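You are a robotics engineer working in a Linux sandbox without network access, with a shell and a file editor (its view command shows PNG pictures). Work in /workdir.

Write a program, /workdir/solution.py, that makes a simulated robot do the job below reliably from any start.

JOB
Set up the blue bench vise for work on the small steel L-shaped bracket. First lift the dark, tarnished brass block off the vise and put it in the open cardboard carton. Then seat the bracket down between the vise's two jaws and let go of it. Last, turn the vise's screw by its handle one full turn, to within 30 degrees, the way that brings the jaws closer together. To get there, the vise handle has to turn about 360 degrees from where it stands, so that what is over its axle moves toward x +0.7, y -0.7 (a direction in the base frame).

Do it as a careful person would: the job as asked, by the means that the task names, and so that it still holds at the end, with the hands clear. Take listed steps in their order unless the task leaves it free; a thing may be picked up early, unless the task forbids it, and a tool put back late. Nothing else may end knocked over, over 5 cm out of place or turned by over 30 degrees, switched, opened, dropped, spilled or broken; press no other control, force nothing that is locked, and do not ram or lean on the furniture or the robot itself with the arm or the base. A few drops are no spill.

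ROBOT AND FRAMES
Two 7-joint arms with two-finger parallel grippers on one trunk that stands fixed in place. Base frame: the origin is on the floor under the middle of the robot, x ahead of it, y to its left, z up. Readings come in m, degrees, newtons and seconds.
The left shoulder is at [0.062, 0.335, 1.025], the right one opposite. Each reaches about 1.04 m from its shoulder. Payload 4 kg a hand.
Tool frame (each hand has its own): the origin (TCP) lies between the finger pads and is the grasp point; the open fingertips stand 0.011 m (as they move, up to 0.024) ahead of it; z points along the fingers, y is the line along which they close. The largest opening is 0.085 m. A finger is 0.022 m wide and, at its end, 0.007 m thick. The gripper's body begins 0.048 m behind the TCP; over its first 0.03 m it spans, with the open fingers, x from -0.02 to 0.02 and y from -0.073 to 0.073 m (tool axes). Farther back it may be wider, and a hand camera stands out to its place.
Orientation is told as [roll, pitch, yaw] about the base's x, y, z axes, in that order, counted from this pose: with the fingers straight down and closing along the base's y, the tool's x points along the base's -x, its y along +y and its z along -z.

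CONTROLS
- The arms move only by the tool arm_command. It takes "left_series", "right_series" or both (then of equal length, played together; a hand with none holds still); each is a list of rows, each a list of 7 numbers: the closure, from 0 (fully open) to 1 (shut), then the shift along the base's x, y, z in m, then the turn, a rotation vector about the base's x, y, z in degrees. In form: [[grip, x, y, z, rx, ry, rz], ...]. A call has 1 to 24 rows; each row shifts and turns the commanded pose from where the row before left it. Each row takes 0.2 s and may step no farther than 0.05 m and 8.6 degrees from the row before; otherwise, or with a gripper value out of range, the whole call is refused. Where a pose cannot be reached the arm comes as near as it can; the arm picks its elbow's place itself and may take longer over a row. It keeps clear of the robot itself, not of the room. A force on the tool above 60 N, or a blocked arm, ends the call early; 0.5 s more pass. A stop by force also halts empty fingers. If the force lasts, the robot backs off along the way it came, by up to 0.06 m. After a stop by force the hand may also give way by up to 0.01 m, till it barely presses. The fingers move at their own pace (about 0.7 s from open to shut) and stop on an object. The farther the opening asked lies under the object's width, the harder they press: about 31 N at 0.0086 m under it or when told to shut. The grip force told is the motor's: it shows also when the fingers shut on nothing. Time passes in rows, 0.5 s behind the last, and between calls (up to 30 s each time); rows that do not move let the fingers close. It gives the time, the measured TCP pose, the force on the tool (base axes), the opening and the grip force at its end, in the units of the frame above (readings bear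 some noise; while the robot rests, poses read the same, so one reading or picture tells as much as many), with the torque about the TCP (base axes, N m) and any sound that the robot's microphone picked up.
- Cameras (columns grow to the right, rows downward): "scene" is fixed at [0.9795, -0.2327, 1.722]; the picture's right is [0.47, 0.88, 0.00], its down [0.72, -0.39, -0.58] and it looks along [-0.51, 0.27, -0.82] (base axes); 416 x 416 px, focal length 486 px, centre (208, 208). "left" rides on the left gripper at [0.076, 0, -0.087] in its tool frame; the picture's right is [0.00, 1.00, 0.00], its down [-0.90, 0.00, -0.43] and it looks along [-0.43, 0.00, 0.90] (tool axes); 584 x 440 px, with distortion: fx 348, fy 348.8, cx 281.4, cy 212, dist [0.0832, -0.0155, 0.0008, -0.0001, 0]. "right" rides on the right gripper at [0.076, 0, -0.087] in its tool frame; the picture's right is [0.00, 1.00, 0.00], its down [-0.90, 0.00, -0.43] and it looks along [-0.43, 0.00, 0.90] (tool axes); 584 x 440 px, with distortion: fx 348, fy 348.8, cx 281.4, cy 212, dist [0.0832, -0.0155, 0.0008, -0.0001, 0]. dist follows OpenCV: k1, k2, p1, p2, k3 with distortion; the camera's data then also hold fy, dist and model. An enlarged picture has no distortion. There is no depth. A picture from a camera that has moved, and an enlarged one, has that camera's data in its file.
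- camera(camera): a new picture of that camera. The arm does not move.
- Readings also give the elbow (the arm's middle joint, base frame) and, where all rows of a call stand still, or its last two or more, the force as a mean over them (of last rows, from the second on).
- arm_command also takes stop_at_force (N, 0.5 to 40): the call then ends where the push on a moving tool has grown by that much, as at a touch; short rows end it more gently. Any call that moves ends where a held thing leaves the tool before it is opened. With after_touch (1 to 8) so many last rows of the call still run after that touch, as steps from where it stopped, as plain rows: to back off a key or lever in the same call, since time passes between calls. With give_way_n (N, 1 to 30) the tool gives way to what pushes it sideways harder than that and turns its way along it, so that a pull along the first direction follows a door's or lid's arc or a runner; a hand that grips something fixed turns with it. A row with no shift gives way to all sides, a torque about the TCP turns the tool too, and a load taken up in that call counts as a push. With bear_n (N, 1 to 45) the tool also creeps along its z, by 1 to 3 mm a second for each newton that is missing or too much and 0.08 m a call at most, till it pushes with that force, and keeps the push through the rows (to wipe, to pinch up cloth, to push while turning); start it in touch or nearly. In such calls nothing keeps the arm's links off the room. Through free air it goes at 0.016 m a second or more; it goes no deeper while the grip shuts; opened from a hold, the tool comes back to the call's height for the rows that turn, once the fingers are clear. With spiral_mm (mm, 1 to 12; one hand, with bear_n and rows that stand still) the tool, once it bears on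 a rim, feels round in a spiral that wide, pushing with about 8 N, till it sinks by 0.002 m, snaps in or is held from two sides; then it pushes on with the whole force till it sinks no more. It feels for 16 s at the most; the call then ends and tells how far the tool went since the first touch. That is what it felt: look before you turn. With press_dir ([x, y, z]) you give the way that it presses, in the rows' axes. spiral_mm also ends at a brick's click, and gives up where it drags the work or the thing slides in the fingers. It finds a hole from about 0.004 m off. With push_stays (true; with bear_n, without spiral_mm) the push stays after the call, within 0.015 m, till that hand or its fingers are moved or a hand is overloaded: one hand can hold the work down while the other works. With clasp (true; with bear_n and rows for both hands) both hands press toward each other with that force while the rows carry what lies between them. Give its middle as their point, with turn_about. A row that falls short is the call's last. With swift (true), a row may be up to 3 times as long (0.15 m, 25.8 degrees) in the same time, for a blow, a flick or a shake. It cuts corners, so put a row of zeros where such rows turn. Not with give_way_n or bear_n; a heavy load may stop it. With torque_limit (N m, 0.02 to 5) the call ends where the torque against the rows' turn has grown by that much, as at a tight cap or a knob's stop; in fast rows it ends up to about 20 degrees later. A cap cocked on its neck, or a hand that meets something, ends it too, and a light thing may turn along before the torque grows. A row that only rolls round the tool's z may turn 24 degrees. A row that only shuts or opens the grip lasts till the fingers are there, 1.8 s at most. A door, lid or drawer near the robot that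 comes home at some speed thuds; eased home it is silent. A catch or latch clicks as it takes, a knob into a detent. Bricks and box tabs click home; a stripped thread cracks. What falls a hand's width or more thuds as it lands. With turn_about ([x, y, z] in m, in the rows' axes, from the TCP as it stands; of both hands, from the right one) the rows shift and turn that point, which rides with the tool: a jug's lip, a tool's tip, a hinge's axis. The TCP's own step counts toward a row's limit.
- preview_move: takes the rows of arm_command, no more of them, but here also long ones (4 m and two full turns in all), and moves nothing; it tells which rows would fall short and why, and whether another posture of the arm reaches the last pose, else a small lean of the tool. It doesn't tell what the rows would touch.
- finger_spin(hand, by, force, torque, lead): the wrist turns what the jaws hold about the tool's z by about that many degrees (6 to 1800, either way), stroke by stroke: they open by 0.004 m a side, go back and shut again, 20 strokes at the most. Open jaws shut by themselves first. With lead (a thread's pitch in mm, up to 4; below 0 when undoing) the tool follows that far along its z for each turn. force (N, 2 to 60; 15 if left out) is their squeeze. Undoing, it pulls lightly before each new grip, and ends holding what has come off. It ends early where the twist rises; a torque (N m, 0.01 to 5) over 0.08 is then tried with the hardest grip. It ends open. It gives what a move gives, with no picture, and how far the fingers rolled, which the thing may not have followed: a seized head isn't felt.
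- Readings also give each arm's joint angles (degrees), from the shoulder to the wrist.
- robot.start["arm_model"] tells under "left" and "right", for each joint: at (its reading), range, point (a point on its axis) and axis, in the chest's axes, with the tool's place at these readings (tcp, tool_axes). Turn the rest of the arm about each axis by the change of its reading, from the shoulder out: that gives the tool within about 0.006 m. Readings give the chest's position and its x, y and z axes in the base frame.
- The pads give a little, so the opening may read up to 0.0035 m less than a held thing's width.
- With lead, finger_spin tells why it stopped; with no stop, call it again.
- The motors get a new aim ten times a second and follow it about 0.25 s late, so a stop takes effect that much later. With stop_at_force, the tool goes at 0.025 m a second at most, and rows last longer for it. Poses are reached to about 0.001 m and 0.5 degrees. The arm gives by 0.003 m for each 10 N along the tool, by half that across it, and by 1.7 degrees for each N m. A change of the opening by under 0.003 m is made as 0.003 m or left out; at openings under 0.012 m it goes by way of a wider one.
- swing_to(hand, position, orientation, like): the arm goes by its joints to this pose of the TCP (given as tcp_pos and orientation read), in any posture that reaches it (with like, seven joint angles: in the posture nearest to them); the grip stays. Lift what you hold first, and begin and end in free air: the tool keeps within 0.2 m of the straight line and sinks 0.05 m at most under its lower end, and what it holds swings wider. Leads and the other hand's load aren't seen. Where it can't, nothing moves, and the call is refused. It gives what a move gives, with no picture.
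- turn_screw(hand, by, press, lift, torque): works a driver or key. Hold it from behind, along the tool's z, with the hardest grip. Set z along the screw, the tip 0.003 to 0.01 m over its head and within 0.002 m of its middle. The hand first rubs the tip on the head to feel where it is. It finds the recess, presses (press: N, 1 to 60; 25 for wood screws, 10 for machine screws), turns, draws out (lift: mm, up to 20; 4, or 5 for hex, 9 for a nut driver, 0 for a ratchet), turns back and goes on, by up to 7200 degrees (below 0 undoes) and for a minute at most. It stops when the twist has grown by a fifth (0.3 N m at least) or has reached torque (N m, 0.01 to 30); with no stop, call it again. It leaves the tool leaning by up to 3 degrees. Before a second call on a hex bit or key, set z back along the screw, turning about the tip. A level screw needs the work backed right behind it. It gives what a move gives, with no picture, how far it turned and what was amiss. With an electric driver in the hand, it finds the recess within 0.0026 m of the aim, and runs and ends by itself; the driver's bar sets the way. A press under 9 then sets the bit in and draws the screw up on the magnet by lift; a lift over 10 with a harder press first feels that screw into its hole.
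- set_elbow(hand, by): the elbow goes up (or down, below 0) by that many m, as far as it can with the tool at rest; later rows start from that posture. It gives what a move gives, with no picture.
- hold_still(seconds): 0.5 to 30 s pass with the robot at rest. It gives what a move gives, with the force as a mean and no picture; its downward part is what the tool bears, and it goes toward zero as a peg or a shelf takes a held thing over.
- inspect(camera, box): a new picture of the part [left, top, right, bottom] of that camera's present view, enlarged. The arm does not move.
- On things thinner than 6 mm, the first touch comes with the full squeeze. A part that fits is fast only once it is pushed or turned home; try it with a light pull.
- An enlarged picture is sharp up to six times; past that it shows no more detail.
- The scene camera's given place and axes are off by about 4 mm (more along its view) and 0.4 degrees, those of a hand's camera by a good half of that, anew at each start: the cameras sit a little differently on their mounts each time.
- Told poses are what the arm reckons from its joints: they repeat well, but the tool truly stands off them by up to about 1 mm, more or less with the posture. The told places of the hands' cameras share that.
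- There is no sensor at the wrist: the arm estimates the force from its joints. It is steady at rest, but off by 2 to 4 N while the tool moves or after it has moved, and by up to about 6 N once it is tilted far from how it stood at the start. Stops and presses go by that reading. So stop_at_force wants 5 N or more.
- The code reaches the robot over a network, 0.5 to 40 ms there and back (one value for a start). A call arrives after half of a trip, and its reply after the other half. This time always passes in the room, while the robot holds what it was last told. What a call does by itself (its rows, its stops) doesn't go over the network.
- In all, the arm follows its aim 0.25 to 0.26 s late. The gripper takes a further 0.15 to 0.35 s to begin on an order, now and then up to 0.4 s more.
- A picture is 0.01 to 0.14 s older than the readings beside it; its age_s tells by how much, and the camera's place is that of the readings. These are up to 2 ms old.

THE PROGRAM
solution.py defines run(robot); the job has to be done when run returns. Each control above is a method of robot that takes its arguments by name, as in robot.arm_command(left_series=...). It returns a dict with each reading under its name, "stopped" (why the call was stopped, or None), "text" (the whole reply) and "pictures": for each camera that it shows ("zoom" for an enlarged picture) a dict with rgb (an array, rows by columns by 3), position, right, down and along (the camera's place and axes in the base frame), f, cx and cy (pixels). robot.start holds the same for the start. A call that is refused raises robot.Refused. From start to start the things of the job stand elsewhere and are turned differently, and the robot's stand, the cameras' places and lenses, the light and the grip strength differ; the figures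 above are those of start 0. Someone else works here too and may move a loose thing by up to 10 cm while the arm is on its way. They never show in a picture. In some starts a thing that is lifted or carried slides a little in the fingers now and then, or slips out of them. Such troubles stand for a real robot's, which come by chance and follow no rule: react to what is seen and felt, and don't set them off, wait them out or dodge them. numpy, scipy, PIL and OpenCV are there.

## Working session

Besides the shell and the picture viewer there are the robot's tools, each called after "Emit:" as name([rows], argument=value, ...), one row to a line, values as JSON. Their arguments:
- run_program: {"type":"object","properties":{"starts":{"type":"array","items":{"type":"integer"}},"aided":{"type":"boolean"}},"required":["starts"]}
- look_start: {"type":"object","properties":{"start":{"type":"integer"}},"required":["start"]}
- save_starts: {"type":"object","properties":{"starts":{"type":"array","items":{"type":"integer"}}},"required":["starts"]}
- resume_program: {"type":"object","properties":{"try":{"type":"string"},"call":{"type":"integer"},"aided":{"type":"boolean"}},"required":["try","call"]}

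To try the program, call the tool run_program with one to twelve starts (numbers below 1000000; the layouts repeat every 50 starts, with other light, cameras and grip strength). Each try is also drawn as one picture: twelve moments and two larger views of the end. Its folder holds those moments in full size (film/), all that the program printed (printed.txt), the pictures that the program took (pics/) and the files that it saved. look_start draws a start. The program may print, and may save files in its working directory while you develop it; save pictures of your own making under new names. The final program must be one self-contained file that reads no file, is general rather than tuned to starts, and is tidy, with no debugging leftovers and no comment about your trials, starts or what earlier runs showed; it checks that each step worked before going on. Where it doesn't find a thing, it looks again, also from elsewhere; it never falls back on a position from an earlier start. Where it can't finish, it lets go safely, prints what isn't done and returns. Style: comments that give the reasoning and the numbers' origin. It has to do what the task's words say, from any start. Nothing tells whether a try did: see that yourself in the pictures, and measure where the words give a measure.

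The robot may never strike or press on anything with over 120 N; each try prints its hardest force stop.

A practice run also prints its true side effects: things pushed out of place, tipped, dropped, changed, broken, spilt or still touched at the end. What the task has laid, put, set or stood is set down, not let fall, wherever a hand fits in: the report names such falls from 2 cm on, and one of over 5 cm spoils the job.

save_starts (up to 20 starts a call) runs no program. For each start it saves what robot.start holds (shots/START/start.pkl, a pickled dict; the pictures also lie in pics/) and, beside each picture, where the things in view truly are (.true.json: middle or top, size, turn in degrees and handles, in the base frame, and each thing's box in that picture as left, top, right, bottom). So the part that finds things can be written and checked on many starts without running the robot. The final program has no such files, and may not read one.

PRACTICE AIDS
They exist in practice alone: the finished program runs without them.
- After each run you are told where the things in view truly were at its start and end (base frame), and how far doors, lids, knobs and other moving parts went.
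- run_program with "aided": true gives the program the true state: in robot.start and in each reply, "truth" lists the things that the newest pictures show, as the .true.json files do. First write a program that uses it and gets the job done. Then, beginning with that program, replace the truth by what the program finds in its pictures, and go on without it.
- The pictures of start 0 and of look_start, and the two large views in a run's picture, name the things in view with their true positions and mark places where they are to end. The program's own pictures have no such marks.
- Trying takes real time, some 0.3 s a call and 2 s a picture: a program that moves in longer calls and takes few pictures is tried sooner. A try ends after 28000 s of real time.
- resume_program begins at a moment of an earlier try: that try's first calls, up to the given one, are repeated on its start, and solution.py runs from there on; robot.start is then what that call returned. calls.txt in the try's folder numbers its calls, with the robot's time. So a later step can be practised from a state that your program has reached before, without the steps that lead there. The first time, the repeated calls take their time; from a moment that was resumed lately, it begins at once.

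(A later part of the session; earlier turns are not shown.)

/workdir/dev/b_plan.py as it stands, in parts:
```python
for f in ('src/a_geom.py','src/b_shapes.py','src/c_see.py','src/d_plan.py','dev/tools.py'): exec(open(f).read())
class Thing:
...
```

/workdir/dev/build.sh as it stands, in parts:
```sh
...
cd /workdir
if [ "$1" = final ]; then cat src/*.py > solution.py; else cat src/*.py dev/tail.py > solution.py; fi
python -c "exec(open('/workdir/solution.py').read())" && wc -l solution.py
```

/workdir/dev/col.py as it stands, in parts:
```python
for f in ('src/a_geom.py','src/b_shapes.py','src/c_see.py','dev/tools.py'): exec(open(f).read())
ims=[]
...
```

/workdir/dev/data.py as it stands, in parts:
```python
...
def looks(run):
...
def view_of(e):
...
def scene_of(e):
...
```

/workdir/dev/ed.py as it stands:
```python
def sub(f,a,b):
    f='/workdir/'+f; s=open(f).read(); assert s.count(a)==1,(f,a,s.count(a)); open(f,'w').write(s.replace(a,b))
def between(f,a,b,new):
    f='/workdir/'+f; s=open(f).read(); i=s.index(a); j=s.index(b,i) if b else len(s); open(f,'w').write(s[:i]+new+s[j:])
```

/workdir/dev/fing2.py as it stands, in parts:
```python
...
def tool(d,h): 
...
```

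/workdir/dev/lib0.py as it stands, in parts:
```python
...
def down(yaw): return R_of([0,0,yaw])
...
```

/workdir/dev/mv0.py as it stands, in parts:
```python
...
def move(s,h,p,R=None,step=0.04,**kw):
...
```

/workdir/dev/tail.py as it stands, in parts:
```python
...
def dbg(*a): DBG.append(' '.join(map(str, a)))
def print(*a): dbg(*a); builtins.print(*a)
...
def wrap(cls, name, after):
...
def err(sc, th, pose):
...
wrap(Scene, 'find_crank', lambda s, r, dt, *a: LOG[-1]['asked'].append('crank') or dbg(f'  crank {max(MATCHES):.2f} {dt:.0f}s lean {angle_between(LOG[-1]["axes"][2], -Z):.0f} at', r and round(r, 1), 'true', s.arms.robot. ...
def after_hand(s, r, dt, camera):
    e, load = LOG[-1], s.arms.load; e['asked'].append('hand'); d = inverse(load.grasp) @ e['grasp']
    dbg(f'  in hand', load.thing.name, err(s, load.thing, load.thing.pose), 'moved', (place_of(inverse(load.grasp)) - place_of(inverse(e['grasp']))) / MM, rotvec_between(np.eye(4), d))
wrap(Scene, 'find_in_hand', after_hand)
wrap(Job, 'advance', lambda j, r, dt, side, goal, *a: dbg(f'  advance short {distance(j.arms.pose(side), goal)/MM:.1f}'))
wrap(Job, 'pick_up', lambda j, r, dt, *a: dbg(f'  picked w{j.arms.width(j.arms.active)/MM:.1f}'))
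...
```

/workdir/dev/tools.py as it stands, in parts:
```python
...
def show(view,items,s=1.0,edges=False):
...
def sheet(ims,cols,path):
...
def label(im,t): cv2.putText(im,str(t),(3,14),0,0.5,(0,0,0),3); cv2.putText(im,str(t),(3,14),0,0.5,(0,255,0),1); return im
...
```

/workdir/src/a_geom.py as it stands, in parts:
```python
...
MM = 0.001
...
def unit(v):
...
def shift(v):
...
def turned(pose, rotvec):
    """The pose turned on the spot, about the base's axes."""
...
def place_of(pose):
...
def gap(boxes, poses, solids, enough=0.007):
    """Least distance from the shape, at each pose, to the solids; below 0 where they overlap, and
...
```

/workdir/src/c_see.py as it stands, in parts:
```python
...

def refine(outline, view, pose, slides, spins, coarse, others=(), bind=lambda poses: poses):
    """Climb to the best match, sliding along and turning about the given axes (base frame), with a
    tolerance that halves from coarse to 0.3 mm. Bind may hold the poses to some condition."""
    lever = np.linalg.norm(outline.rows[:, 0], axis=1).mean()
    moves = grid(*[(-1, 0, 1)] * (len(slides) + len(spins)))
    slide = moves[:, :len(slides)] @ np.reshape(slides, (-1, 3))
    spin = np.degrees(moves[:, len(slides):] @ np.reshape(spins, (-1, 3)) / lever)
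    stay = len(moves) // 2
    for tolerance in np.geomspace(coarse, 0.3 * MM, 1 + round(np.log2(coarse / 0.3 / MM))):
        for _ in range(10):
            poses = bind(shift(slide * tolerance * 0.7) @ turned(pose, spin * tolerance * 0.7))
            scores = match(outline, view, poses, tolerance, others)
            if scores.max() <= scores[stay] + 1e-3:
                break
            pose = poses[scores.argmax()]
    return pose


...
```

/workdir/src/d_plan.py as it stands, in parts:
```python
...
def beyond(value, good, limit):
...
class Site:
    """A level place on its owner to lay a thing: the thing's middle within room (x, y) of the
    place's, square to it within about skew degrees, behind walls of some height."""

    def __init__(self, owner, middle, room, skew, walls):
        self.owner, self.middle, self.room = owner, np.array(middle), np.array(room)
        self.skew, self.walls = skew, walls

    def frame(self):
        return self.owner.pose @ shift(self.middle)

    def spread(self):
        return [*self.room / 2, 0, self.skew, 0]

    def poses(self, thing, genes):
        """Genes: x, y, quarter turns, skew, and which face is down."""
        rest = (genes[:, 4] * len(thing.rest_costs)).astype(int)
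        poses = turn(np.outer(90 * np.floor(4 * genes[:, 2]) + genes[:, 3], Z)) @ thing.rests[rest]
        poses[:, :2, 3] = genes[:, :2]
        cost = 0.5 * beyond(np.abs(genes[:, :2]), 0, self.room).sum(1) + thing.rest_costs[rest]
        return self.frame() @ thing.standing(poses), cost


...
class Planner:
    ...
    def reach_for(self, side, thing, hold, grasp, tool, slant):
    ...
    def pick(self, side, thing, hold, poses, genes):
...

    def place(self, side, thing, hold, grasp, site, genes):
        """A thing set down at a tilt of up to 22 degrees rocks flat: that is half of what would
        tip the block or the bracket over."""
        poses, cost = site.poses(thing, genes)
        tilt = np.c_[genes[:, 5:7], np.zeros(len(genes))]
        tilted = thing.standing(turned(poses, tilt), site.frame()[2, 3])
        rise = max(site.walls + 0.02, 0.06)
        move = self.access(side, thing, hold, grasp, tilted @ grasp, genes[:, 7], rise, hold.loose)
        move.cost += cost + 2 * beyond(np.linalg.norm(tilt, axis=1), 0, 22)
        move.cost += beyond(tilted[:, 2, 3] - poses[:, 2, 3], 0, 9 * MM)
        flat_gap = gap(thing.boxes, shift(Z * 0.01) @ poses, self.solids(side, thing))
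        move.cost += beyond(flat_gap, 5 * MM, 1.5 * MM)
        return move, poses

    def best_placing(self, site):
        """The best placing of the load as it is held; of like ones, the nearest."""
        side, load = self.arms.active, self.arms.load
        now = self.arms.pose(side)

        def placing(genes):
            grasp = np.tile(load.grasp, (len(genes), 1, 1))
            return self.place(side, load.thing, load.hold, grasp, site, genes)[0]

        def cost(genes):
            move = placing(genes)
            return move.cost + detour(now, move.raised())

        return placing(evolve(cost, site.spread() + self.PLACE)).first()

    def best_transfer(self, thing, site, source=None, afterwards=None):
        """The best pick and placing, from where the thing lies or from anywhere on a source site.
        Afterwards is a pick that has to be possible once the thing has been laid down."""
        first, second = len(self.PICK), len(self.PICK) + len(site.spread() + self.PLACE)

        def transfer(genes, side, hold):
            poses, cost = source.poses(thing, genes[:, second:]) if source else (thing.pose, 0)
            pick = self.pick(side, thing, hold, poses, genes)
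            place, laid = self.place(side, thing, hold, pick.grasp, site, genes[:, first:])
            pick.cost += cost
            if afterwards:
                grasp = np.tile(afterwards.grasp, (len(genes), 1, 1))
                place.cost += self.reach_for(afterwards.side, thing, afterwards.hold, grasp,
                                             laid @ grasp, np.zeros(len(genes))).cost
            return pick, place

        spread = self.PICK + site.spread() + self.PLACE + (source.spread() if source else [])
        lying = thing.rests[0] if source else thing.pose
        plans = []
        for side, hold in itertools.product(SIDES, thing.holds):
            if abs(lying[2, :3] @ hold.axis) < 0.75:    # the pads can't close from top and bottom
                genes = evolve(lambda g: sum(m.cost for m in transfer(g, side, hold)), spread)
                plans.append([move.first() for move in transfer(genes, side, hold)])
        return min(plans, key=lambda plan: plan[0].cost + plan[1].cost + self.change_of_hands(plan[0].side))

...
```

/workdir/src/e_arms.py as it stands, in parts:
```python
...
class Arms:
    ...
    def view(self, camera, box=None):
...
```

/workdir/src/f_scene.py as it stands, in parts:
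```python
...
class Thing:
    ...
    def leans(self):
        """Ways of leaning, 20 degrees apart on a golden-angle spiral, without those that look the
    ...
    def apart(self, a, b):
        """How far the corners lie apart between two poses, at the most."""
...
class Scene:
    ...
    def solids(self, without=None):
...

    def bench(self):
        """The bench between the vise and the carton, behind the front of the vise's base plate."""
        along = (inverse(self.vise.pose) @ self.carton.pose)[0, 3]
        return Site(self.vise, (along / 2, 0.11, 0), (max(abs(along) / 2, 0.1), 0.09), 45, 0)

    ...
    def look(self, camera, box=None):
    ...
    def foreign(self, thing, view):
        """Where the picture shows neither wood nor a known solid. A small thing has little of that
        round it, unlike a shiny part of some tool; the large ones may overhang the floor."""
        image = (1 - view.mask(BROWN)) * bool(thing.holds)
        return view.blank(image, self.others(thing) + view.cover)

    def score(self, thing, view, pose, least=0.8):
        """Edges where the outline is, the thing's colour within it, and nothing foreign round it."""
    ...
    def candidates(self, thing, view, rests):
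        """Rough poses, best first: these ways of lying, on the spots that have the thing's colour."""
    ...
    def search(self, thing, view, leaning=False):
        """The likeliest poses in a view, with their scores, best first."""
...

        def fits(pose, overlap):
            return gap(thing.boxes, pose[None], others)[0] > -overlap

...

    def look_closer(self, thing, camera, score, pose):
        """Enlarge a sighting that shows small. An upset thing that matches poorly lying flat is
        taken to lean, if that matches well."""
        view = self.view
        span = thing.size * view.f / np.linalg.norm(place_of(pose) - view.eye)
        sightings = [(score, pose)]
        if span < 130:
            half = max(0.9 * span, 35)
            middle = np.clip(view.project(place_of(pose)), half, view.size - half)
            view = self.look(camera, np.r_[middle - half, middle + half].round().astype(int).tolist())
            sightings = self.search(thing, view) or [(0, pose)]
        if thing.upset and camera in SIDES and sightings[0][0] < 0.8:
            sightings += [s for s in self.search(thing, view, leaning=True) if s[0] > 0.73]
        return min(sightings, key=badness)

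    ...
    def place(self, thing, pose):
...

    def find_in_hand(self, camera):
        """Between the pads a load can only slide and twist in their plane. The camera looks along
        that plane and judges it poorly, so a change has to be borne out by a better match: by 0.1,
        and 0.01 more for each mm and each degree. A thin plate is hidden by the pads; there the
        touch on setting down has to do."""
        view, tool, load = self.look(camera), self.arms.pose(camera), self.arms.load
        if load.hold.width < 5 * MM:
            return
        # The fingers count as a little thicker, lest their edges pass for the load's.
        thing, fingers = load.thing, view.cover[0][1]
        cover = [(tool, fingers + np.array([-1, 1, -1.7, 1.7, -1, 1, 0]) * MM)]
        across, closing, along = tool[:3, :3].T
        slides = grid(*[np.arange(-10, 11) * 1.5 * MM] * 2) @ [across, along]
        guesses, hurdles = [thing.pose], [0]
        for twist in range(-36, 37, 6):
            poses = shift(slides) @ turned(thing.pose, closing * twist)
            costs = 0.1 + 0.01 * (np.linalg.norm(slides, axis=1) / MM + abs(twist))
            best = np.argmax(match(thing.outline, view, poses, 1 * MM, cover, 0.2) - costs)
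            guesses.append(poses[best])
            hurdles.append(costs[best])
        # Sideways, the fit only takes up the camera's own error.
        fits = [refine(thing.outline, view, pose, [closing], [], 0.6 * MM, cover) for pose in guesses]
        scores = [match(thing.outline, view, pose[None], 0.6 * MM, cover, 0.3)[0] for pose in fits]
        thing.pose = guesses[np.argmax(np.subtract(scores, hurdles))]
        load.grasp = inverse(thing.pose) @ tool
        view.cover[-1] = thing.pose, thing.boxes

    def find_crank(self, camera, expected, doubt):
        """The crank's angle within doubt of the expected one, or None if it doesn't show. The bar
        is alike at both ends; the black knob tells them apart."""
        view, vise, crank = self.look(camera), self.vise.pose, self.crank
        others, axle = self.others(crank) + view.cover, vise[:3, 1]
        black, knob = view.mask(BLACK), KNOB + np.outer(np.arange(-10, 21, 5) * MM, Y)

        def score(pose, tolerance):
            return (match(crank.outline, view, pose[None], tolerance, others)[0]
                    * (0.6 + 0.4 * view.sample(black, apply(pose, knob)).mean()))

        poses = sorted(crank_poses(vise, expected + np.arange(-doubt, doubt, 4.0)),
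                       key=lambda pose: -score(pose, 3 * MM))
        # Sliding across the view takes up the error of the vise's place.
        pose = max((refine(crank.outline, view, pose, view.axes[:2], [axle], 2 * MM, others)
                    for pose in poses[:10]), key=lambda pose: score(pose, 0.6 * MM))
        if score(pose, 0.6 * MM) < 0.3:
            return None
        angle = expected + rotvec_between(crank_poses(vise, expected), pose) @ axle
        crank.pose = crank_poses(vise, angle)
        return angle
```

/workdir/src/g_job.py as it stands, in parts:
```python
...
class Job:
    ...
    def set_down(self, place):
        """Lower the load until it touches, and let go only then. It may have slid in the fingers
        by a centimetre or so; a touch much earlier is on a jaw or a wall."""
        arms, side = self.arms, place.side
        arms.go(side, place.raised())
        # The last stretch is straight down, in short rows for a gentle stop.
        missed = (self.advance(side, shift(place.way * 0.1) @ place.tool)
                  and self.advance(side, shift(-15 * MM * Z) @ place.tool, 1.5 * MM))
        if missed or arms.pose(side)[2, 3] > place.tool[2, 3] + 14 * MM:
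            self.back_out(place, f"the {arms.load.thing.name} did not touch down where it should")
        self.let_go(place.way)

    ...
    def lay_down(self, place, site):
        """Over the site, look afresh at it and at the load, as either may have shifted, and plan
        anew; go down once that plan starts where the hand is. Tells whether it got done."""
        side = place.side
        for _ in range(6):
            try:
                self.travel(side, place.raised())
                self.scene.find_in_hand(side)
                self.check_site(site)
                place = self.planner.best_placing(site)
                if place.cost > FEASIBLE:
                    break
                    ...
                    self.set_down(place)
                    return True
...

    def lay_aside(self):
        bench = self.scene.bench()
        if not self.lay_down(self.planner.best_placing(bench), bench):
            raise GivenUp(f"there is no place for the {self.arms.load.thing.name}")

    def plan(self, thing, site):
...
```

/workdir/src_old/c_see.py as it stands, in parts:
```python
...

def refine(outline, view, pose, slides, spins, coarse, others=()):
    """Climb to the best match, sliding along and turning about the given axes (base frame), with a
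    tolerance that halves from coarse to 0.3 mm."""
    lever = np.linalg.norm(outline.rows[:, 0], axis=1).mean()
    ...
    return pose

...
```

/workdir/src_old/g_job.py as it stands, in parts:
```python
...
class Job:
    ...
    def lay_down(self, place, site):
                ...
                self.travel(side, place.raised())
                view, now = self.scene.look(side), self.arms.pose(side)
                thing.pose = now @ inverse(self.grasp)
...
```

```bash
cd /workdir && sed -n '/picked w28/,/search bracket/p' runs/011_start8/debug.txt | cut -c1-200 | head -90
```

```text
  picked w28.0
   #46 l n19 g1.00  t121.7 p[ 466.2  524.9 1082.5] w0.0 F[-1.5  1.1 -0.6] q[-27  22  -9  74  10  88  58] e1.42 stopped in row 9 (left hand): the held thing left the tool; the commanded pose is now the
Trying again: the block slipped out of the fingers.
   #47 l n4 g1.00 S20 t123.4 p[ 466.   525.  1113.4] w0.0 F[ 0.8 -0.7 -3.2] q[-27  21  -9  69  10  94  59] e1.42  
   #48 l n1 g0.00  t125.1 p[ 466.2  524.9 1112.4] w85.1 F[ 0.3 -1.2 -3.1] q[-27  21  -9  69  10  93  59] e1.42  
  search block in #49 left 0.7s 0.86 err [-0.5  1.7 -1.7] [ 0.   0.  -0.3] tilt0 up [0. 0. 1.]
  search block in #50 left zoom 0.8s 0.96 err [-0.5  1.6 -1.7] [ 0.   0.  -0.4] tilt0 up [0. 0. 1.]
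  plan 5s [] l w28 c0.0 lean10@43 tilt0 deep14 | l w28 c0.6 lean10@13 tilt2 deep14 |
   #52 l n19 g0.00  t136.4 p[509.9 569.3 985.8] w85.1 F[ 2.9 -1.1 -0.6] q[-23  23   5  89   1  58 -18] e1.41  
  search block in #53 left 1.0s 0.79 err [-1.5 -0.1 -1.7] [ 0.   0.  -0.2] tilt0 up [0. 0. 1.]
  search block in #53 left LEAN 3.7s 0.74 err [-0.3  1.9  5.7] [ 9.1 -8.8  1.5] tilt0 up [0.  0.2 1. ]
   #54 l n1 g0.46  t142.5 p[509.6 568.8 986. ] w46.4 F[ 2.8 -1.2 -0.6] q[-23  23   5  90   1  57 -18] e1.41  
   #55 l n1 g0.46  t143.2 p[510.  568.  986.1] w46.4 F[ 3.1 -0.9 -0.7] q[-23  23   5  90   1  57 -19] e1.41  
   #56 l n13 g0.46 S7 t146.3 p[510.2 568.  925.9] w46.4 F[1.5 0.8 0.3] q[-23  27   5  96   1  48 -19] e1.40  
  advance short 0.7
   #57 l n1 g1.00  t148.1 p[510.1 567.9 926.2] w28.0 F[1.1 0.4 1.4] q[-23  27   5  96   1  48 -18] e1.40  
   #58 l n6 g1.00 S20 t151.0 p[510.4 567.4 986.4] w28.0 F[ 1.2  1.  -3.3] q[-23  23   5  90   1  58 -18] e1.41  
  picked w28.0
   #60 l n15 g1.00  t153.1 p[ 397.   557.7 1020.3] w0.0 F[3.1 0.5 0.2] q[-31   8   5 104  -2  58   0] e1.44 stopped in row 7 (left hand): the held thing left the tool; the commanded pose is now the  
Trying again: the block slipped out of the fingers.
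   #61 l n4 g1.00 S20 t154.8 p[ 396.9  557.8 1050.6] w0.0 F[ 1.5  0.  -0.9] q[-30   7   5 100  -2  64   0] e1.44  
   #62 l n1 g0.00  t156.3 p[ 396.9  557.7 1050.5] w85.1 F[ 1.7  0.1 -0.9] q[-30   7   5 100  -2  64   0] e1.44  
  search block in #63 left 1.2s 0.67 err [-0.7  1.5 -1.7] [0.  0.  1.7] tilt0 up [0. 0. 1.]
  search block in #64 left zoom 1.0s 0.93 err [-0.8  0.6 -1.7] [0.  0.  0.2] tilt0 up [0. 0. 1.]
  plan 6s [] l w28 c0.0 lean12@-141 tilt0 deep16 | l w28 c0.2 lean12@-157 tilt0 deep16 |
   #66 l n8 g0.00  t166.9 p[443.8 563.7 984.9] w85.1 F[ 2.7  1.4 -0.4] q[-29  30   5  78  -4  83  -4] e1.39  
  search block in #67 left 1.0s 0.68 err [-2.   0.2 -1.7] [ 0.   0.  -0.8] tilt0 up [0. 0. 1.]
  search block in #67 left LEAN 3.6s 0.57 err [-1.8  0.2 -1.6] [-0.2 -0.3 -0.4] tilt0 up [-0. -0.  1.]
   #68 l n1 g0.46  t172.9 p[443.6 563.7 985. ] w46.4 F[ 2.7  1.3 -0.3] q[-29  30   5  78  -4  83  -4] e1.39  
   #69 l n1 g0.46  t173.6 p[443.3 564.8 985.2] w46.4 F[2.1 1.4 0. ] q[-29  30   5  78  -4  83  -4] e1.39  
   #70 l n12 g0.46 S7 t176.5 p[443.  563.7 925.4] w46.4 F[ 0.2  1.8 -0.3] q[-29  34   5  84  -4  74  -3] e1.37  
  advance short 0.3
   #71 l n1 g1.00  t178.3 p[442.8 563.7 925.8] w28.0 F[0.2 1.2 0.2] q[-29  34   5  84  -4  74  -3] e1.37  
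   #72 l n7 g1.00 S20 t181.2 p[443.1 563.  986. ] w28.0 F[-0.6  0.2 -4.6] q[-29  30   5  78  -4  84  -3] e1.39  
  picked w28.0
   #74 l n12 g1.00  t184.3 p[ 264.1  544.3 1017.5] w28.0 F[-0.3  0.  -4. ] q[-37   9   6 104   3  79  19] e1.44  
  in hand block err [-5.3 -2.7 -8.5] [0.1 0.1 0.4] tilt1 up [-0. -0.  1.] moved [-1.5  0.  13.5] [-0. -0. -0.]
  search carton in #75 left 2.1s 0.53 err [-1.2 -0.4 -1.7] [ 0.   0.  -2.2] tilt0 up [0. 0. 1.]
  confirm carton True 0.46 err [-0.9 -0.4 -1.7] [ 0.   0.  -0.4] tilt0 up [0. 0. 1.]
  placing 1s l w28 c0.2 lean12@-157 tilt0 deep2 detour 0.06
   #76 l n1 g1.00  t187.9 p[ 270.3  545.8 1031.4] w28.0 F[ 2.   1.3 -5. ] q[-36   9   6 101   3  81  19] e1.44  
   #77 l n17 g1.00 S7 t190.0 p[ 270.3  546.3 1002.2] w28.0 F[-0.7  0.4 -3.7] q[-37  10   7 105   3  76  19] e1.44 stopped in row 8 (left hand): the force on the tool changed by as much as was asked; t
  advance short 51.9
   #78 l n3 g1.00 S20 t191.7 p[ 269.6  545.2 1032.2] w28.0 F[ 0.3  0.9 -5.3] q[-36   8   7 101   3  81  18] e1.44  
Trying again: the block did not touch down where it should.
  placing 1s l w28 c1.0 lean13@-134 tilt5 deep2 detour 0.14
   #80 l n9 g1.00  t195.0 p[ 277.6  526.7 1031.1] w28.0 F[ 1.5  1.8 -2. ] q[-37   9   7 101  -2  83  22] e1.44  
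  in hand block err [-5.4 -3.1 -7.8] [-4.4 -2.2 -0.6] tilt5 up [0.1 0.  1. ] moved [ 0. -0. -0.] [-0.  0.  0.]
  search carton in #81 left 2.0s 0.54 err [-1.   1.7 -1.7] [ 0.   0.  -0.2] tilt0 up [0. 0. 1.]
  confirm carton True 0.52 err [-0.9  1.8 -1.7] [ 0.   0.  -0.4] tilt0 up [0. 0. 1.]
  placing 1s l w28 c1.1 lean13@-133 tilt5 deep2 detour 0.01
   #82 l n1 g1.00  t198.6 p[ 277.9  528.  1032. ] w28.0 F[ 2.1  1.3 -2.3] q[-37   9   7 101  -2  83  22] e1.44  
   #83 l n17 g1.00 S7 t200.8 p[ 277.9  528.1 1002.1] w28.0 F[ 0.3  0.5 -3.5] q[-37  11   8 104  -2  78  23] e1.44 stopped in row 8 (left hand): the force on the tool changed by as much as was asked; t
  advance short 50.8
   #84 l n4 g1.00 S20 t202.5 p[ 278.2  528.  1032.7] w28.0 F[ 0.4  0.7 -4.7] q[-37   9   8 101  -2  83  21] e1.44  
Trying again: the block did not touch down where it should.
  placing 1s l w28 c0.3 lean7@-75 tilt5 deep2 detour 1.00
   #86 l n15 g1.00  t207.0 p[ 259.9  545.  1034.4] w28.0 F[ 2.   1.2 -2.8] q[-38   2  16 107  -6  75 -49] e1.45  
  in hand block err [ 1.3 -4.2 -7. ] [-1.  -0.4 -0.4] tilt7 up [ 0. -0.  1.] moved [ 1.5 -0.  -1.5] [-0. -6. -0.]
  search carton in #87 left 2.2s 0.58 err [-1.4 -0.6 -1.7] [0.  0.  0.9] tilt0 up [0. 0. 1.]
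  confirm carton True 0.52 err [-0.8 -1.  -1.7] [ 0.   0.  -0.4] tilt0 up [0. 0. 1.]
  placing 1s l w28 c0.2 lean1@-74 tilt4 deep1 detour 0.07
   #88 l n1 g1.00  t211.0 p[ 258.9  544.1 1034. ] w28.0 F[ 1.3  0.1 -4.6] q[-34  -1  14 110  -1  72 -58] e1.45  
   #89 l n17 g1.00 S7 t214.9 p[258.9 544.  952.2] w28.0 F[ 1.9 -0.4 -4.3] q[-36   5  14 120  -3  56 -54] e1.44  
  advance short 0.7
   #90 l n16 g1.00 S7 t217.4 p[258.5 543.8 943.2] w28.0 F[ 3.7  0.2 -4. ] q[-35   6  15 121  -3  54 -54] e1.44 stopped in row 10 (left hand): the force on the tool changed by as much as was asked; the
  advance short 14.5
   #91 l n1 g0.58  t218.8 p[258.5 543.8 943.2] w36.5 F[ 4.2  0.5 -1.2] q[-35   6  15 121  -3  54 -54] e1.44  
   #92 l n10 g0.58 S20 t222.9 p[ 258.2  544.3 1033.4] w36.5 F[ 2.1  0.7 -3.1] q[-34  -1  14 110  -1  72 -57] e1.45  
   #93 l n1 g0.00  t224.2 p[ 258.2  544.3 1033.2] w85.1 F[ 2.   0.7 -3.1] q[-34   0  14 110  -1  72 -57] e1.45  
  search block in #94 left 1.2s 0.69 err [-0.1 -3.3 -5.7] [ 0.   0.  -0.3] tilt0 up [0. 0. 1.]
  search block in #95 left zoom 1.2s 0.86 err [ 0.2 -3.4 -5.7] [0.  0.  0.5] tilt0 up [0. 0. 1.]
  search carton in #94 left 2.1s 0.65 err [-0.6 -0.9 -1.7] [ 0.   0.  -0.9] tilt0 up [0. 0. 1.]
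  confirm carton True 0.59 err [-0.8 -1.  -1.7] [ 0.   0.  -0.4] tilt0 up [0. 0. 1.]
   #97 l n23 g0.00  t234.8 p[ 708.6  547.4 1063.3] w85.1 F[ 0.4 -0.2 -1.5] q[-11  47   5  35   9  86 -56] e1.31  
  search bracket in #98 left 1.9s 0.77 err [-0.9 -1.1 -1.7] [0.  0.  0.6] tilt0 up [0. 0. 1.]
```

```bash
cd /workdir && cp -r src /tmp/src_011 && cat > /tmp/e.py <<'EOF'
exec(open('dev/ed.py').read())
# (a) the site carries the pick that has to be possible afterwards
sub('src/d_plan.py','''    place's, square to it within about skew degrees, behind walls of some height."""

    def __init__(self, owner, middle, room, skew, walls):
        self.owner, self.middle, self.room = owner, np.array(middle), np.array(room)
        self.skew, self.walls = skew, walls
''','''    place's, square to it within about skew degrees, behind walls of some height. Afterwards is a
    pick that has to be possible once the thing lies there."""

    def __init__(self, owner, middle, room, skew, walls, afterwards=None):
        self.owner, self.middle, self.room = owner, np.array(middle), np.array(room)
        self.skew, self.walls, self.afterwards = skew, walls, afterwards
''')
between('src/d_plan.py','''        flat_gap = gap(thing.boxes, shift(Z * 0.01)''','''    def best_placing(''','''        # Room to the walls allows for a slide in the fingers.
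        room = gap(thing.boxes, shift(Z * 12 * MM) @ poses, self.solids(side, thing), 12 * MM)
        move.cost += 1.5 * beyond(room, 12 * MM, 1.5 * MM)
        if pick := site.afterwards:
            grasp = np.tile(pick.grasp, (len(genes), 1, 1))
            move.cost += self.reach_for(pick.side, thing, pick.hold, grasp, poses @ grasp,
                                        np.zeros(len(genes))).cost
        return move

''')
sub('src/d_plan.py','grasp, site, genes)[0]','grasp, site, genes)')
sub('src/d_plan.py','''    def best_transfer(self, thing, site, source=None, afterwards=None):
        """The best pick and placing, from where the thing lies or from anywhere on a source site.
        Afterwards is a pick that has to be possible once the thing has been laid down."""
''','''    def best_transfer(self, thing, site, source=None):
        """The best pick and placing, from where the thing lies or from anywhere on a source."""
''')
between('src/d_plan.py','''            place, laid = self.place(''','''        spread = self.PICK +''','''            pick.cost += cost
            return pick, self.place(side, thing, hold, pick.grasp, site, genes[:, first:])

''')
sub('src/f_scene.py','def bench(self):','def bench(self, afterwards=None):')
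sub('src/f_scene.py','''        return Site(self.vise, (along / 2, 0.11, 0), (max(abs(along) / 2, 0.1), 0.09), 45, 0)''','''        room = max(abs(along) / 2, 0.1), 0.09
        return Site(self.vise, (along / 2, 0.11, 0), room, 45, 0, afterwards)''')
sub('src/g_job.py','''            bench = self.scene.bench()
            second = self.planner.best_transfer(thing, site, source=bench)
            first = self.planner.best_transfer(thing, bench, afterwards=second[0])
''','''            second = self.planner.best_transfer(thing, site, source=self.scene.bench())
            bench = self.scene.bench(afterwards=second[0])
            first = self.planner.best_transfer(thing, bench)
''')
# (b) no in-hand fit
between('src/f_scene.py','    def find_in_hand(','    def find_crank(','')
sub('src/g_job.py','self.scene.find_in_hand(side)','self.scene.look(side)')
sub('src/g_job.py','''Over the site, look afresh at it and at the load, as either may have shifted, and plan
        anew; go down once that plan starts where the hand is. Tells whether it got done."""''','''Over the site, look at it afresh, as it may have been moved, and plan anew; go down once
        that plan starts where the hand is. Tells whether it got done."""''')
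sub('src/g_job.py','place.tool[2, 3] + 14 * MM','place.tool[2, 3] + 18 * MM')
between('dev/tail.py','def after_hand(',"wrap(Job, 'advance'",'''def before_set_down(j, r, dt, side):
    load = j.arms.load
    if load: dbg(f'  in hand', load.thing.name, err(j.scene, load.thing, load.thing.pose))
wrap(Job, 'check_site', before_set_down)
''')
# (c) leaning with a free height
between('src/f_scene.py','''        def fits(pose, overlap):''','''    def look_closer(''','''        def clearance(pose):
            return gap(thing.boxes, pose[None], others)[0]

        def refined(pose):
            slides, spins = [X, Y, Z] if thing is self.vise else [X, Y], [Z]
            if leaning:    # a move along the line of sight shows least, so it takes longer steps
                sight = unit(place_of(pose) - view.eye)
                slides, spins = [*view.axes[:2], 2 * sight], [X, Y, Z]
            return refine(thing.outline, view, pose, slides, spins, thing.step * 0.4, others)

        guesses = []
        for pose in self.candidates(thing, view, thing.leans() if leaning else thing.rests):
            if (len(guesses) < 48 and all(thing.apart(pose, g) > 1.5 * thing.step for g in guesses)
                    and clearance(pose) > -4 * MM - thing.step):
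                guesses.append(pose)
        # A leaning thing has to touch something. With more to play with, it fits by chance about
        # 0.1 better.
        return sorted(((self.score(thing, view, pose) - 0.1 * leaning, pose)
                       for pose in map(refined, guesses)
                       if -4 * MM < clearance(pose) < (4 * MM if leaning else np.inf)), key=badness)

''')
sub('src/c_see.py',''', others=(), bind=lambda poses: poses):''',''', others=()):''')
sub('src/c_see.py',''' 0.3 mm. Bind may hold the poses to some condition."""''',''' 0.3 mm."""''')
sub('src/c_see.py','bind(shift(slide * tolerance * 0.7) @ turned(pose, spin * tolerance * 0.7))','shift(slide * tolerance * 0.7) @ turned(pose, spin * tolerance * 0.7)')
EOF
python /tmp/e.py && dev/build.sh && grep -n "bind" src/*.py; export OMP_NUM_THREADS=1; ls runs/011_start24/pics | head -70 | tr '\n' ' '
cat > dev/t_lean.py <<'EOF'
import sys,glob
for f in sorted(glob.glob('src/*.py'))+['dev/tools.py','dev/data.py']: exec(open(f).read())
np.set_printoptions(precision=2)
name=sys.argv[1]; ims=[]
for spec in sys.argv[2:]:
    run,n=spec.split('/')
    e=[e for e in looks('runs/'+run) if e['n']==int(n)][0]
    v=view_of(e); sc=scene_of(e); th=getattr(sc,name); t=e['truth'][name]; th.upset=True
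    print(spec,'tilt',t.get('tilt'),end=' ')
    for lean in (False,True):
        t0=time.time(); r=sc.search(th,v,lean)
        if not r: print('none',end=' | '); continue
        p=r[0][1]; print('%.2f'%r[0][0],np.round((place_of(p)-t['centre'])/MM),p[2,:3],'%.0fs'%(time.time()-t0),end=' | ')
    if r: ims.append(label(show(v,[(th.outline,p,v.cover)],1),spec))
    print(flush=True)
sheet(ims[:9],3,'dev/m.png')
EOF
python dev/t_lean.py block 011_start24/{39,40,43,47,52,63,67,70} 011_start8/{30,53}
```

```text
1640 solution.py
000_left.json 000_left.png 000_right.json 000_right.png 000_scene.json 000_scene.png 001_scene.json 001_scene.png 002_zoom.json 002_zoom.png 003_scene.json 003_scene.png 004_zoom.json 004_zoom.png 015_scene.json 015_scene.png 020_right.json 020_right.png 021_right.json 021_right.png 022_right.json 022_right.png 024_zoom.json 024_zoom.png 025_zoom.json 025_zoom.png 029_right.json 029_right.png 033_right.json 033_right.png 034_zoom.json 034_zoom.png 038_right.json 038_right.png 049_right.json 049_right.png 050_zoom.json 050_zoom.png 054_right.json 054_right.png 055_right.json 055_right.png 060_right.json 060_right.png 061_right.json 061_right.png 066_right.json 066_right.png 067_zoom.json 067_zoom.png 072_scene.json 072_scene.png 073_zoom.json 073_zoom.png 074_zoom.json 074_zoom.png 079_right.json 079_right.png 080_zoom.json 080_zoom.png 083_right.json 083_right.png 084_zoom.json 084_zoom.png 089_right.json 089_right.png 098_right.json 098_right.png 107_right.json 107_right.png 011_start24/39 tilt 20 0.77 [ 2. -1. -0.] [0. 0. 1.] 1s | 0.74 [ 1. -0. -2.] [0.07 0.36 0.93] 6s | 
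011_start24/40 tilt 20 0.81 [ 2. -2. -0.] [0. 0. 1.] 1s | 0.82 [ 0. -0. -2.] [0.08 0.3  0.95] 6s | 
011_start24/43 tilt 20 0.61 [ -8. -18.  21.] [0. 1. 0.] 1s | 0.77 [ 1.  0. -0.] [-0.1  -0.35  0.93] 6s | 
011_start24/47 tilt 20 0.37 [-22.   7.  -0.] [0. 0. 1.] 1s | 0.66 [-35.   5.  12.] [ 0.37 -0.28  0.89] 6s | 
011_start24/52 tilt 20 0.53 [-0. -3. -0.] [0. 0. 1.] 1s | 0.88 [ 2. -1. -3.] [0.11 0.32 0.94] 6s | 
011_start24/63 tilt 20 0.50 [ 1. -4. -0.] [0. 0. 1.] 1s | 0.88 [ 2. -1. -5.] [0.11 0.32 0.94] 5s | 
011_start24/67 tilt 20 0.59 [ 5. -1. -0.] [0. 0. 1.] 1s | 0.87 [ 1. -2. -1.] [0.11 0.34 0.94] 5s | 
011_start24/70 tilt 20 0.59 [-0. -1. -0.] [0. 0. 1.] 1s | 0.83 [ 1.  0. -2.] [0.1  0.32 0.94] 6s | 
011_start8/30 tilt 0 0.59 [ -1.   4. -20.] [0. 1. 0.] 1s | 0.59 [ -51.  -40. -108.] [-0.22  0.93  0.29] 6s | 
011_start8/53 tilt 0 0.79 [-1. -0. -2.] [0. 0. 1.] 1s | 0.59 [ 12.  13. -15.] [-0.15  0.04  0.99] 6s | 
```

```bash
cd /workdir && export OMP_NUM_THREADS=1; cat dev/t_show.py dev/t_dbg.py; grep -n "block" runs/011_start8/debug.txt | head -20 | cut -c1-150;  E=1 python dev/t_show.py 011_start8/30/block 011_start24/47/block
```

```text
# t_show.py NAME run/n ...   (n = call number in debug.txt)
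import sys,glob
for f in sorted(glob.glob('src/*.py'))+['dev/tools.py','dev/data.py']: exec(open(f).read())
ims=[]
for spec in sys.argv[1:]:
    run,n,*name=spec.split('/')
    e=[e for e in looks('runs/'+run) if e['n']==int(n)][0]
    v=view_of(e); sc=scene_of(e); items=[]
    for nm in name:
        th=getattr(sc,nm)
        if e['found'].get(nm): items.append((th.outline,e['found'][nm][0][1],sc.others(th)+v.cover))
        elif th.pose is not None: items.append((th.outline,th.pose,sc.others(th)+v.cover))
    ims.append(label(show(v,items,584/v.size[0],bool(os.environ.get('E'))),spec))
sheet(ims,min(3,len(ims)),'dev/m.png')
import sys,glob
for f in sorted(glob.glob('src/*.py'))+['dev/tools.py','dev/data.py']: exec(open(f).read())
name=sys.argv[1]
for spec in sys.argv[2:]:
    run,n=spec.split('/')
    e=[e for e in looks('runs/'+run) if os.path.basename(e['file']).startswith(n)][0]
    v=view_of(e); sc=scene_of(e); th=getattr(sc,name); t=e['truth'][name]; th.pose=None
    P=true_pose(name,t); V=sc.vise.pose
    print(spec,'true in vise frame',place_of(inverse(V)@P)/MM, 'vise z',V[2,3])
    others=sc.others(th)+v.cover
    R=refine(th.outline,v,P,[X,Y],[Z],2*MM,others); print(' refined true score',sc.score(th,v,R),'gap',[round(gap(th.boxes,R[None],[o])[0]/MM,1) for o in others])
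    P2=P.copy(); P2[2,3]=V[2,3]+JAW_TOP+0.014
    R=refine(th.outline,v,P2,[X,Y],[Z],2*MM,others); print(' at model height',sc.score(th,v,R),'gap',[round(gap(th.boxes,R[None],[o])[0]/MM,1) for o in others], 'coarse', match(th.outline,v,R[None],th.step*.4,least=.8))
    for s,p in sc.search(th,v)[:5]: print('   %.2f'%s,(place_of(inverse(V)@p)/MM).round(1),p[2,:3].round(1))
12:  search block in #16 left 1.3s 0.89 err [-1.6  0.1 -1.7] [0.  0.  0.5] tilt0 up [0. 0. 1.]
19:  search block in #26 left 1.1s 0.84 err [-1.2 -0.  -1.7] [0. 0. 0.] tilt0 up [0. 0. 1.]
20:  search block in #27 left zoom 1.2s 0.94 err [-1.4  0.2 -1.7] [0. 0. 0.] tilt0 up [0. 0. 1.]
23:  search block in #30 left 1.4s 0.59 err [ -1.    3.8 -19.7] [-90.    2.8  -2.8] tilt0 up [0. 1. 0.]
24:  !!WRONG block left #30 20 mm 90 deg
25:Trying again: the block does not lie as it seemed to.
26:  search block in #31 left 1.3s 0.58 err [ -0.9   4.2 -19.7] [-90.    2.7  -2.7] tilt0 up [0. 1. 0.]
27:  search block in #31 left LEAN 5.6s 0.52 err [-0.2  3.   2.3] [-6.  -1.9  0.5] tilt0 up [-0.   0.1  1. ]
28:  !!WRONG block left #31 20 mm 90 deg
34:  search block in #35 left 1.1s 0.93 err [ 0.4  0.6 -1.7] [0.  0.  0.1] tilt0 up [0. 0. 1.]
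35:Trying again: the block does not lie as it seemed to.
36:  search block in #36 left 1.0s 0.93 err [ 0.2  0.6 -1.7] [0.  0.  0.1] tilt0 up [0. 0. 1.]
39:  search block in #39 left 1.0s 0.90 err [ 0.4  1.  -1.7] [0. 0. 0.] tilt0 up [0. 0. 1.]
48:Trying again: the block slipped out of the fingers.
51:  search block in #49 left 0.7s 0.86 err [-0.5  1.7 -1.7] [ 0.   0.  -0.3] tilt0 up [0. 0. 1.]
52:  search block in #50 left zoom 0.8s 0.96 err [-0.5  1.6 -1.7] [ 0.   0.  -0.4] tilt0 up [0. 0. 1.]
55:  search block in #53 left 1.0s 0.79 err [-1.5 -0.1 -1.7] [ 0.   0.  -0.2] tilt0 up [0. 0. 1.]
56:  search block in #53 left LEAN 3.7s 0.74 err [-0.3  1.9  5.7] [ 9.1 -8.8  1.5] tilt0 up [0.  0.2 1. ]
65:Trying again: the block slipped out of the fingers.
68:  search block in #63 left 1.2s 0.67 err [-0.7  1.5 -1.7] [0.  0.  1.7] tilt0 up [0. 0. 1.]
```

View /workdir/dev/m.png

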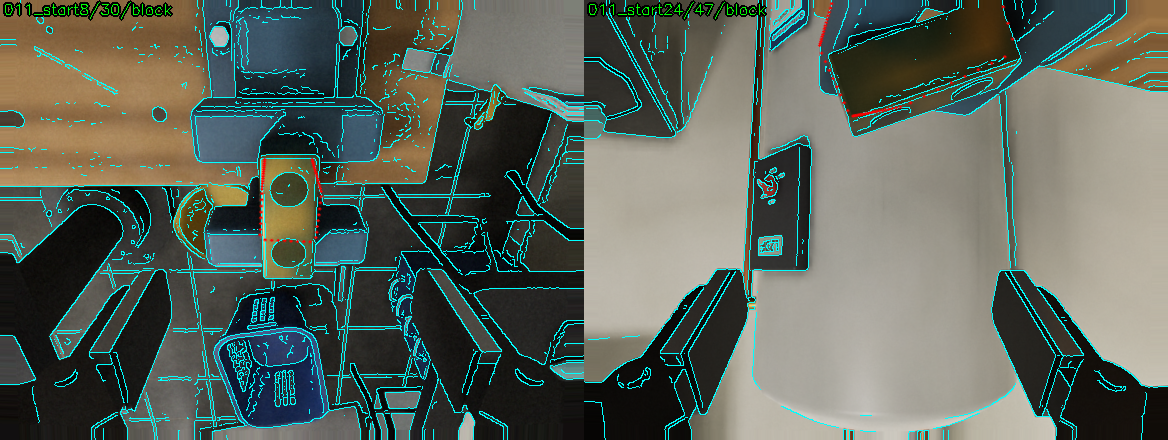

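```bash
cd /workdir && export OMP_NUM_THREADS=1; cat dev/both.sh dev/t_search.py
```

```text
#!/bin/bash
# both.sh NAME MODE
cd /workdir; export OMP_NUM_THREADS=1
python dev/t_search.py $1 $2 runs/007_start0 runs/008_start1 runs/008_start14 runs/008_start22 runs/009_start1 runs/010_start14 runs/010_start3 > /tmp/b1.txt 2>&1 &
sleep 1; python dev/t_search.py $1 $2 runs/008_start4 runs/008_start30 runs/008_start16 runs/009_start14 runs/009_start16 runs/009_start22 runs/010_start16 runs/010_start33 > /tmp/b2.txt 2>&1; wait; cat /tmp/b1.txt /tmp/b2.txt
import sys,glob
for f in sorted(glob.glob('src/*.py'))+['dev/tools.py','dev/data.py']: exec(open(f).read())
name=sys.argv[1]; mode=sys.argv[2]; ims=[]; ST=[]
for run in sys.argv[3:]:
  for e in looks(run):
    if e['held']==name or name not in e['truth'] or (mode=='asked' and name not in e['asked']): continue
    if e['poses']['vise'] is None and name!='vise': continue
    v=view_of(e); sc=scene_of(e); th=getattr(sc,name); t=e['truth'][name]; t0=time.time()
    th.pose=None
    if e['held'] and e['fingers']: getattr(sc,e['held']).pose=e['fingers'][0][0]@inverse(e['grasp'])
    if e['n']>140 and run.endswith('14'): continue
    if e['n']>int(os.environ.get('N',9999)): continue
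    r=sc.search(th,v); dt=time.time()-t0
    P=true_pose(name,t); lim=40 if e['camera']=='scene' else 8
    offs=[off(th,p,t) for _,p in r]
    good=[(s,o) for (s,p),o in zip(r,offs) if o[0]<lim and (o[1]<12 or t.get('tilt',0) and t['tilt']>3)]
    near=[s for (s,p),o in zip(r,offs) if o[0]<max(lim,15) and not(o[0]<lim and (o[1]<12 or t.get('tilt',0) and t['tilt']>3))]
    bad=[s for (s,p),o in zip(r,offs) if o[0]>=max(lim,15)]
    vis=name in e['shown'] and v.shows(apply(P,th.corners)).mean()
    g=good[0][0] if good else 0; b=max(bad+[0]); n=max(near+[0])
    flag='!!' if max(b,n)>float(os.environ.get('T',9)) or (vis==1 and (g<0.5 or g<max(b,n))) or (b>0.5 and b>g) else ''
    ST.append((e['camera']=='scene',bool(e['box']),vis==1,g,n,b))
    if flag or os.environ.get('ALL'): print(e['file'][5:].replace('pics/','').replace('.png','').ljust(26),'vis %.1f d%3.0f good %.2f'%(vis,np.linalg.norm(place_of(P)-v.eye)*100,g),'(%4.1f %3.0f)'%good[0][1] if good else ' '*10,'near %.2f bad %.2f %.1fs'%(n,b,dt),flag,flush=True)
    if flag and r:
        if max(b,n)>0.4: r=[x for x,o in zip(r,offs) if x[0]==max(b,n)]
        c=v.project(place_of(r[0][1])); h=max(35,int(th.size*v.f/np.linalg.norm(place_of(r[0][1])-v.eye))); k=150/h
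        im=show(v,[(th.outline,r[0][1],sc.solids(th)+v.cover)],k,k<3); im=np.pad(im,((300,300),(300,300),(0,0))); x,y=(np.clip(c,0,v.size)*k).astype(int)+300
        ims.append(label(im[y-150:y+150,x-150:x+150].copy(),e['file'][5:].replace('pics/','')+' %.2f'%r[0][0]))
if ims: sheet(ims[:30],6,f'dev/m_{name}.png')
ST=np.array(ST,float)
for a in (1,0):
  for z in (0,1):
    m=(ST[:,0]==a)&(ST[:,1]==z); k=m&(ST[:,2]==1)
    if k.any(): print('scene' if a else 'hand','zoom' if z else 'full','n',m.sum(),'good q0/10/50',np.quantile(ST[k,3],[0,.1,.5]).round(2),'near q90/100',np.quantile(ST[m,4],[.9,1]).round(2),'bad q90/100',np.quantile(ST[m,5],[.9,1]).round(2))
```

```bash
cd /workdir && export OMP_NUM_THREADS=1; cat > dev/both.sh <<'EOF'
#!/bin/bash
# both.sh NAME MODE
cd /workdir; export OMP_NUM_THREADS=1
python dev/t_search.py $1 $2 runs/007_start0 runs/008_start1 runs/008_start14 runs/008_start22 runs/009_start1 runs/010_start14 runs/010_start3 runs/011_start{8,15,23,21} > /tmp/b1.txt 2>&1 &
sleep 1; python dev/t_search.py $1 $2 runs/008_start4 runs/008_start30 runs/008_start16 runs/009_start14 runs/009_start16 runs/009_start22 runs/010_start16 runs/010_start33 runs/011_start{32,53,2} > /tmp/b2.txt 2>&1; wait; cat /tmp/b1.txt /tmp/b2.txt
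EOF
dev/both.sh block asked; echo ------; sed -i 's/ \* bool(thing.holds)/ * (thing is self.bracket)/' src/f_scene.py;  dev/both.sh block asked
```

```text
008_start22/022_scene      vis 1.0 d110 good 0.28 (34.0   3) near 0.23 bad 0.26 0.7s !!
008_start22/023_zoom       vis 1.0 d110 good 0.31 (11.1   0) near 0.28 bad 0.23 0.7s !!
011_start8/039_left        vis 1.0 d 18 good 0.57 ( 2.6   1) near 0.58 bad 0.59 1.2s !!
011_start8/040_left        vis 1.0 d 18 good 0.57 ( 2.6   1) near 0.56 bad 0.58 1.2s !!
scene full n 5 good q0/10/50 [0.28 0.39 0.69] near q90/100 [0.4  0.46] bad q90/100 [0.46 0.47]
scene zoom n 5 good q0/10/50 [0.31 0.51 0.86] near q90/100 [0.43 0.45] bad q90/100 [0.44 0.45]
hand full n 50 good q0/10/50 [0.51 0.67 0.84] near q90/100 [0.69 0.75] bad q90/100 [0.64 0.68]
hand zoom n 22 good q0/10/50 [0.82 0.84 0.93] near q90/100 [0.77 0.87] bad q90/100 [0.7  0.71]
008_start30/021_zoom       vis 1.0 d126 good 0.47 (39.3   3) near 0.33 bad 0.48 0.8s !!
008_start30/051_left       vis 1.0 d 20 good 0.43 ( 5.9   0) near 0.25 bad 0.26 0.9s !!
009_start22/015_scene      vis 1.0 d110 good 0.49 (29.7   2) near 0.50 bad 0.36 0.7s !!
scene full n 8 good q0/10/50 [0.49 0.51 0.67] near q90/100 [0.43 0.5 ] bad q90/100 [0.4  0.48]
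scene zoom n 8 good q0/10/50 [0.47 0.49 0.88] near q90/100 [0.44 0.5 ] bad q90/100 [0.46 0.48]
hand full n 41 good q0/10/50 [0.43 0.7  0.84] near q90/100 [0.69 0.71] bad q90/100 [0.63 0.72]
hand zoom n 22 good q0/10/50 [0.84 0.87 0.92] near q90/100 [0.68 0.72] bad q90/100 [0.67 0.69]
------
scene full n 5 good q0/10/50 [0.57 0.58 0.69] near q90/100 [0.44 0.46] bad q90/100 [0.46 0.47]
scene zoom n 5 good q0/10/50 [0.75 0.77 0.86] near q90/100 [0.43 0.45] bad q90/100 [0.42 0.43]
hand full n 50 good q0/10/50 [0.51 0.69 0.84] near q90/100 [0.69 0.75] bad q90/100 [0.64 0.68]
hand zoom n 22 good q0/10/50 [0.82 0.84 0.93] near q90/100 [0.77 0.87] bad q90/100 [0.7  0.75]
008_start30/051_left       vis 1.0 d 20 good 0.43 ( 5.9   0) near 0.25 bad 0.26 0.8s !!
scene full n 8 good q0/10/50 [0.67 0.68 0.69] near q90/100 [0.43 0.5 ] bad q90/100 [0.42 0.51]
scene zoom n 8 good q0/10/50 [0.59 0.71 0.9 ] near q90/100 [0.45 0.53] bad q90/100 [0.49 0.52]
hand full n 41 good q0/10/50 [0.43 0.71 0.84] near q90/100 [0.68 0.72] bad q90/100 [0.62 0.72]
hand zoom n 22 good q0/10/50 [0.84 0.87 0.92] near q90/100 [0.68 0.72] bad q90/100 [0.67 0.73]
```

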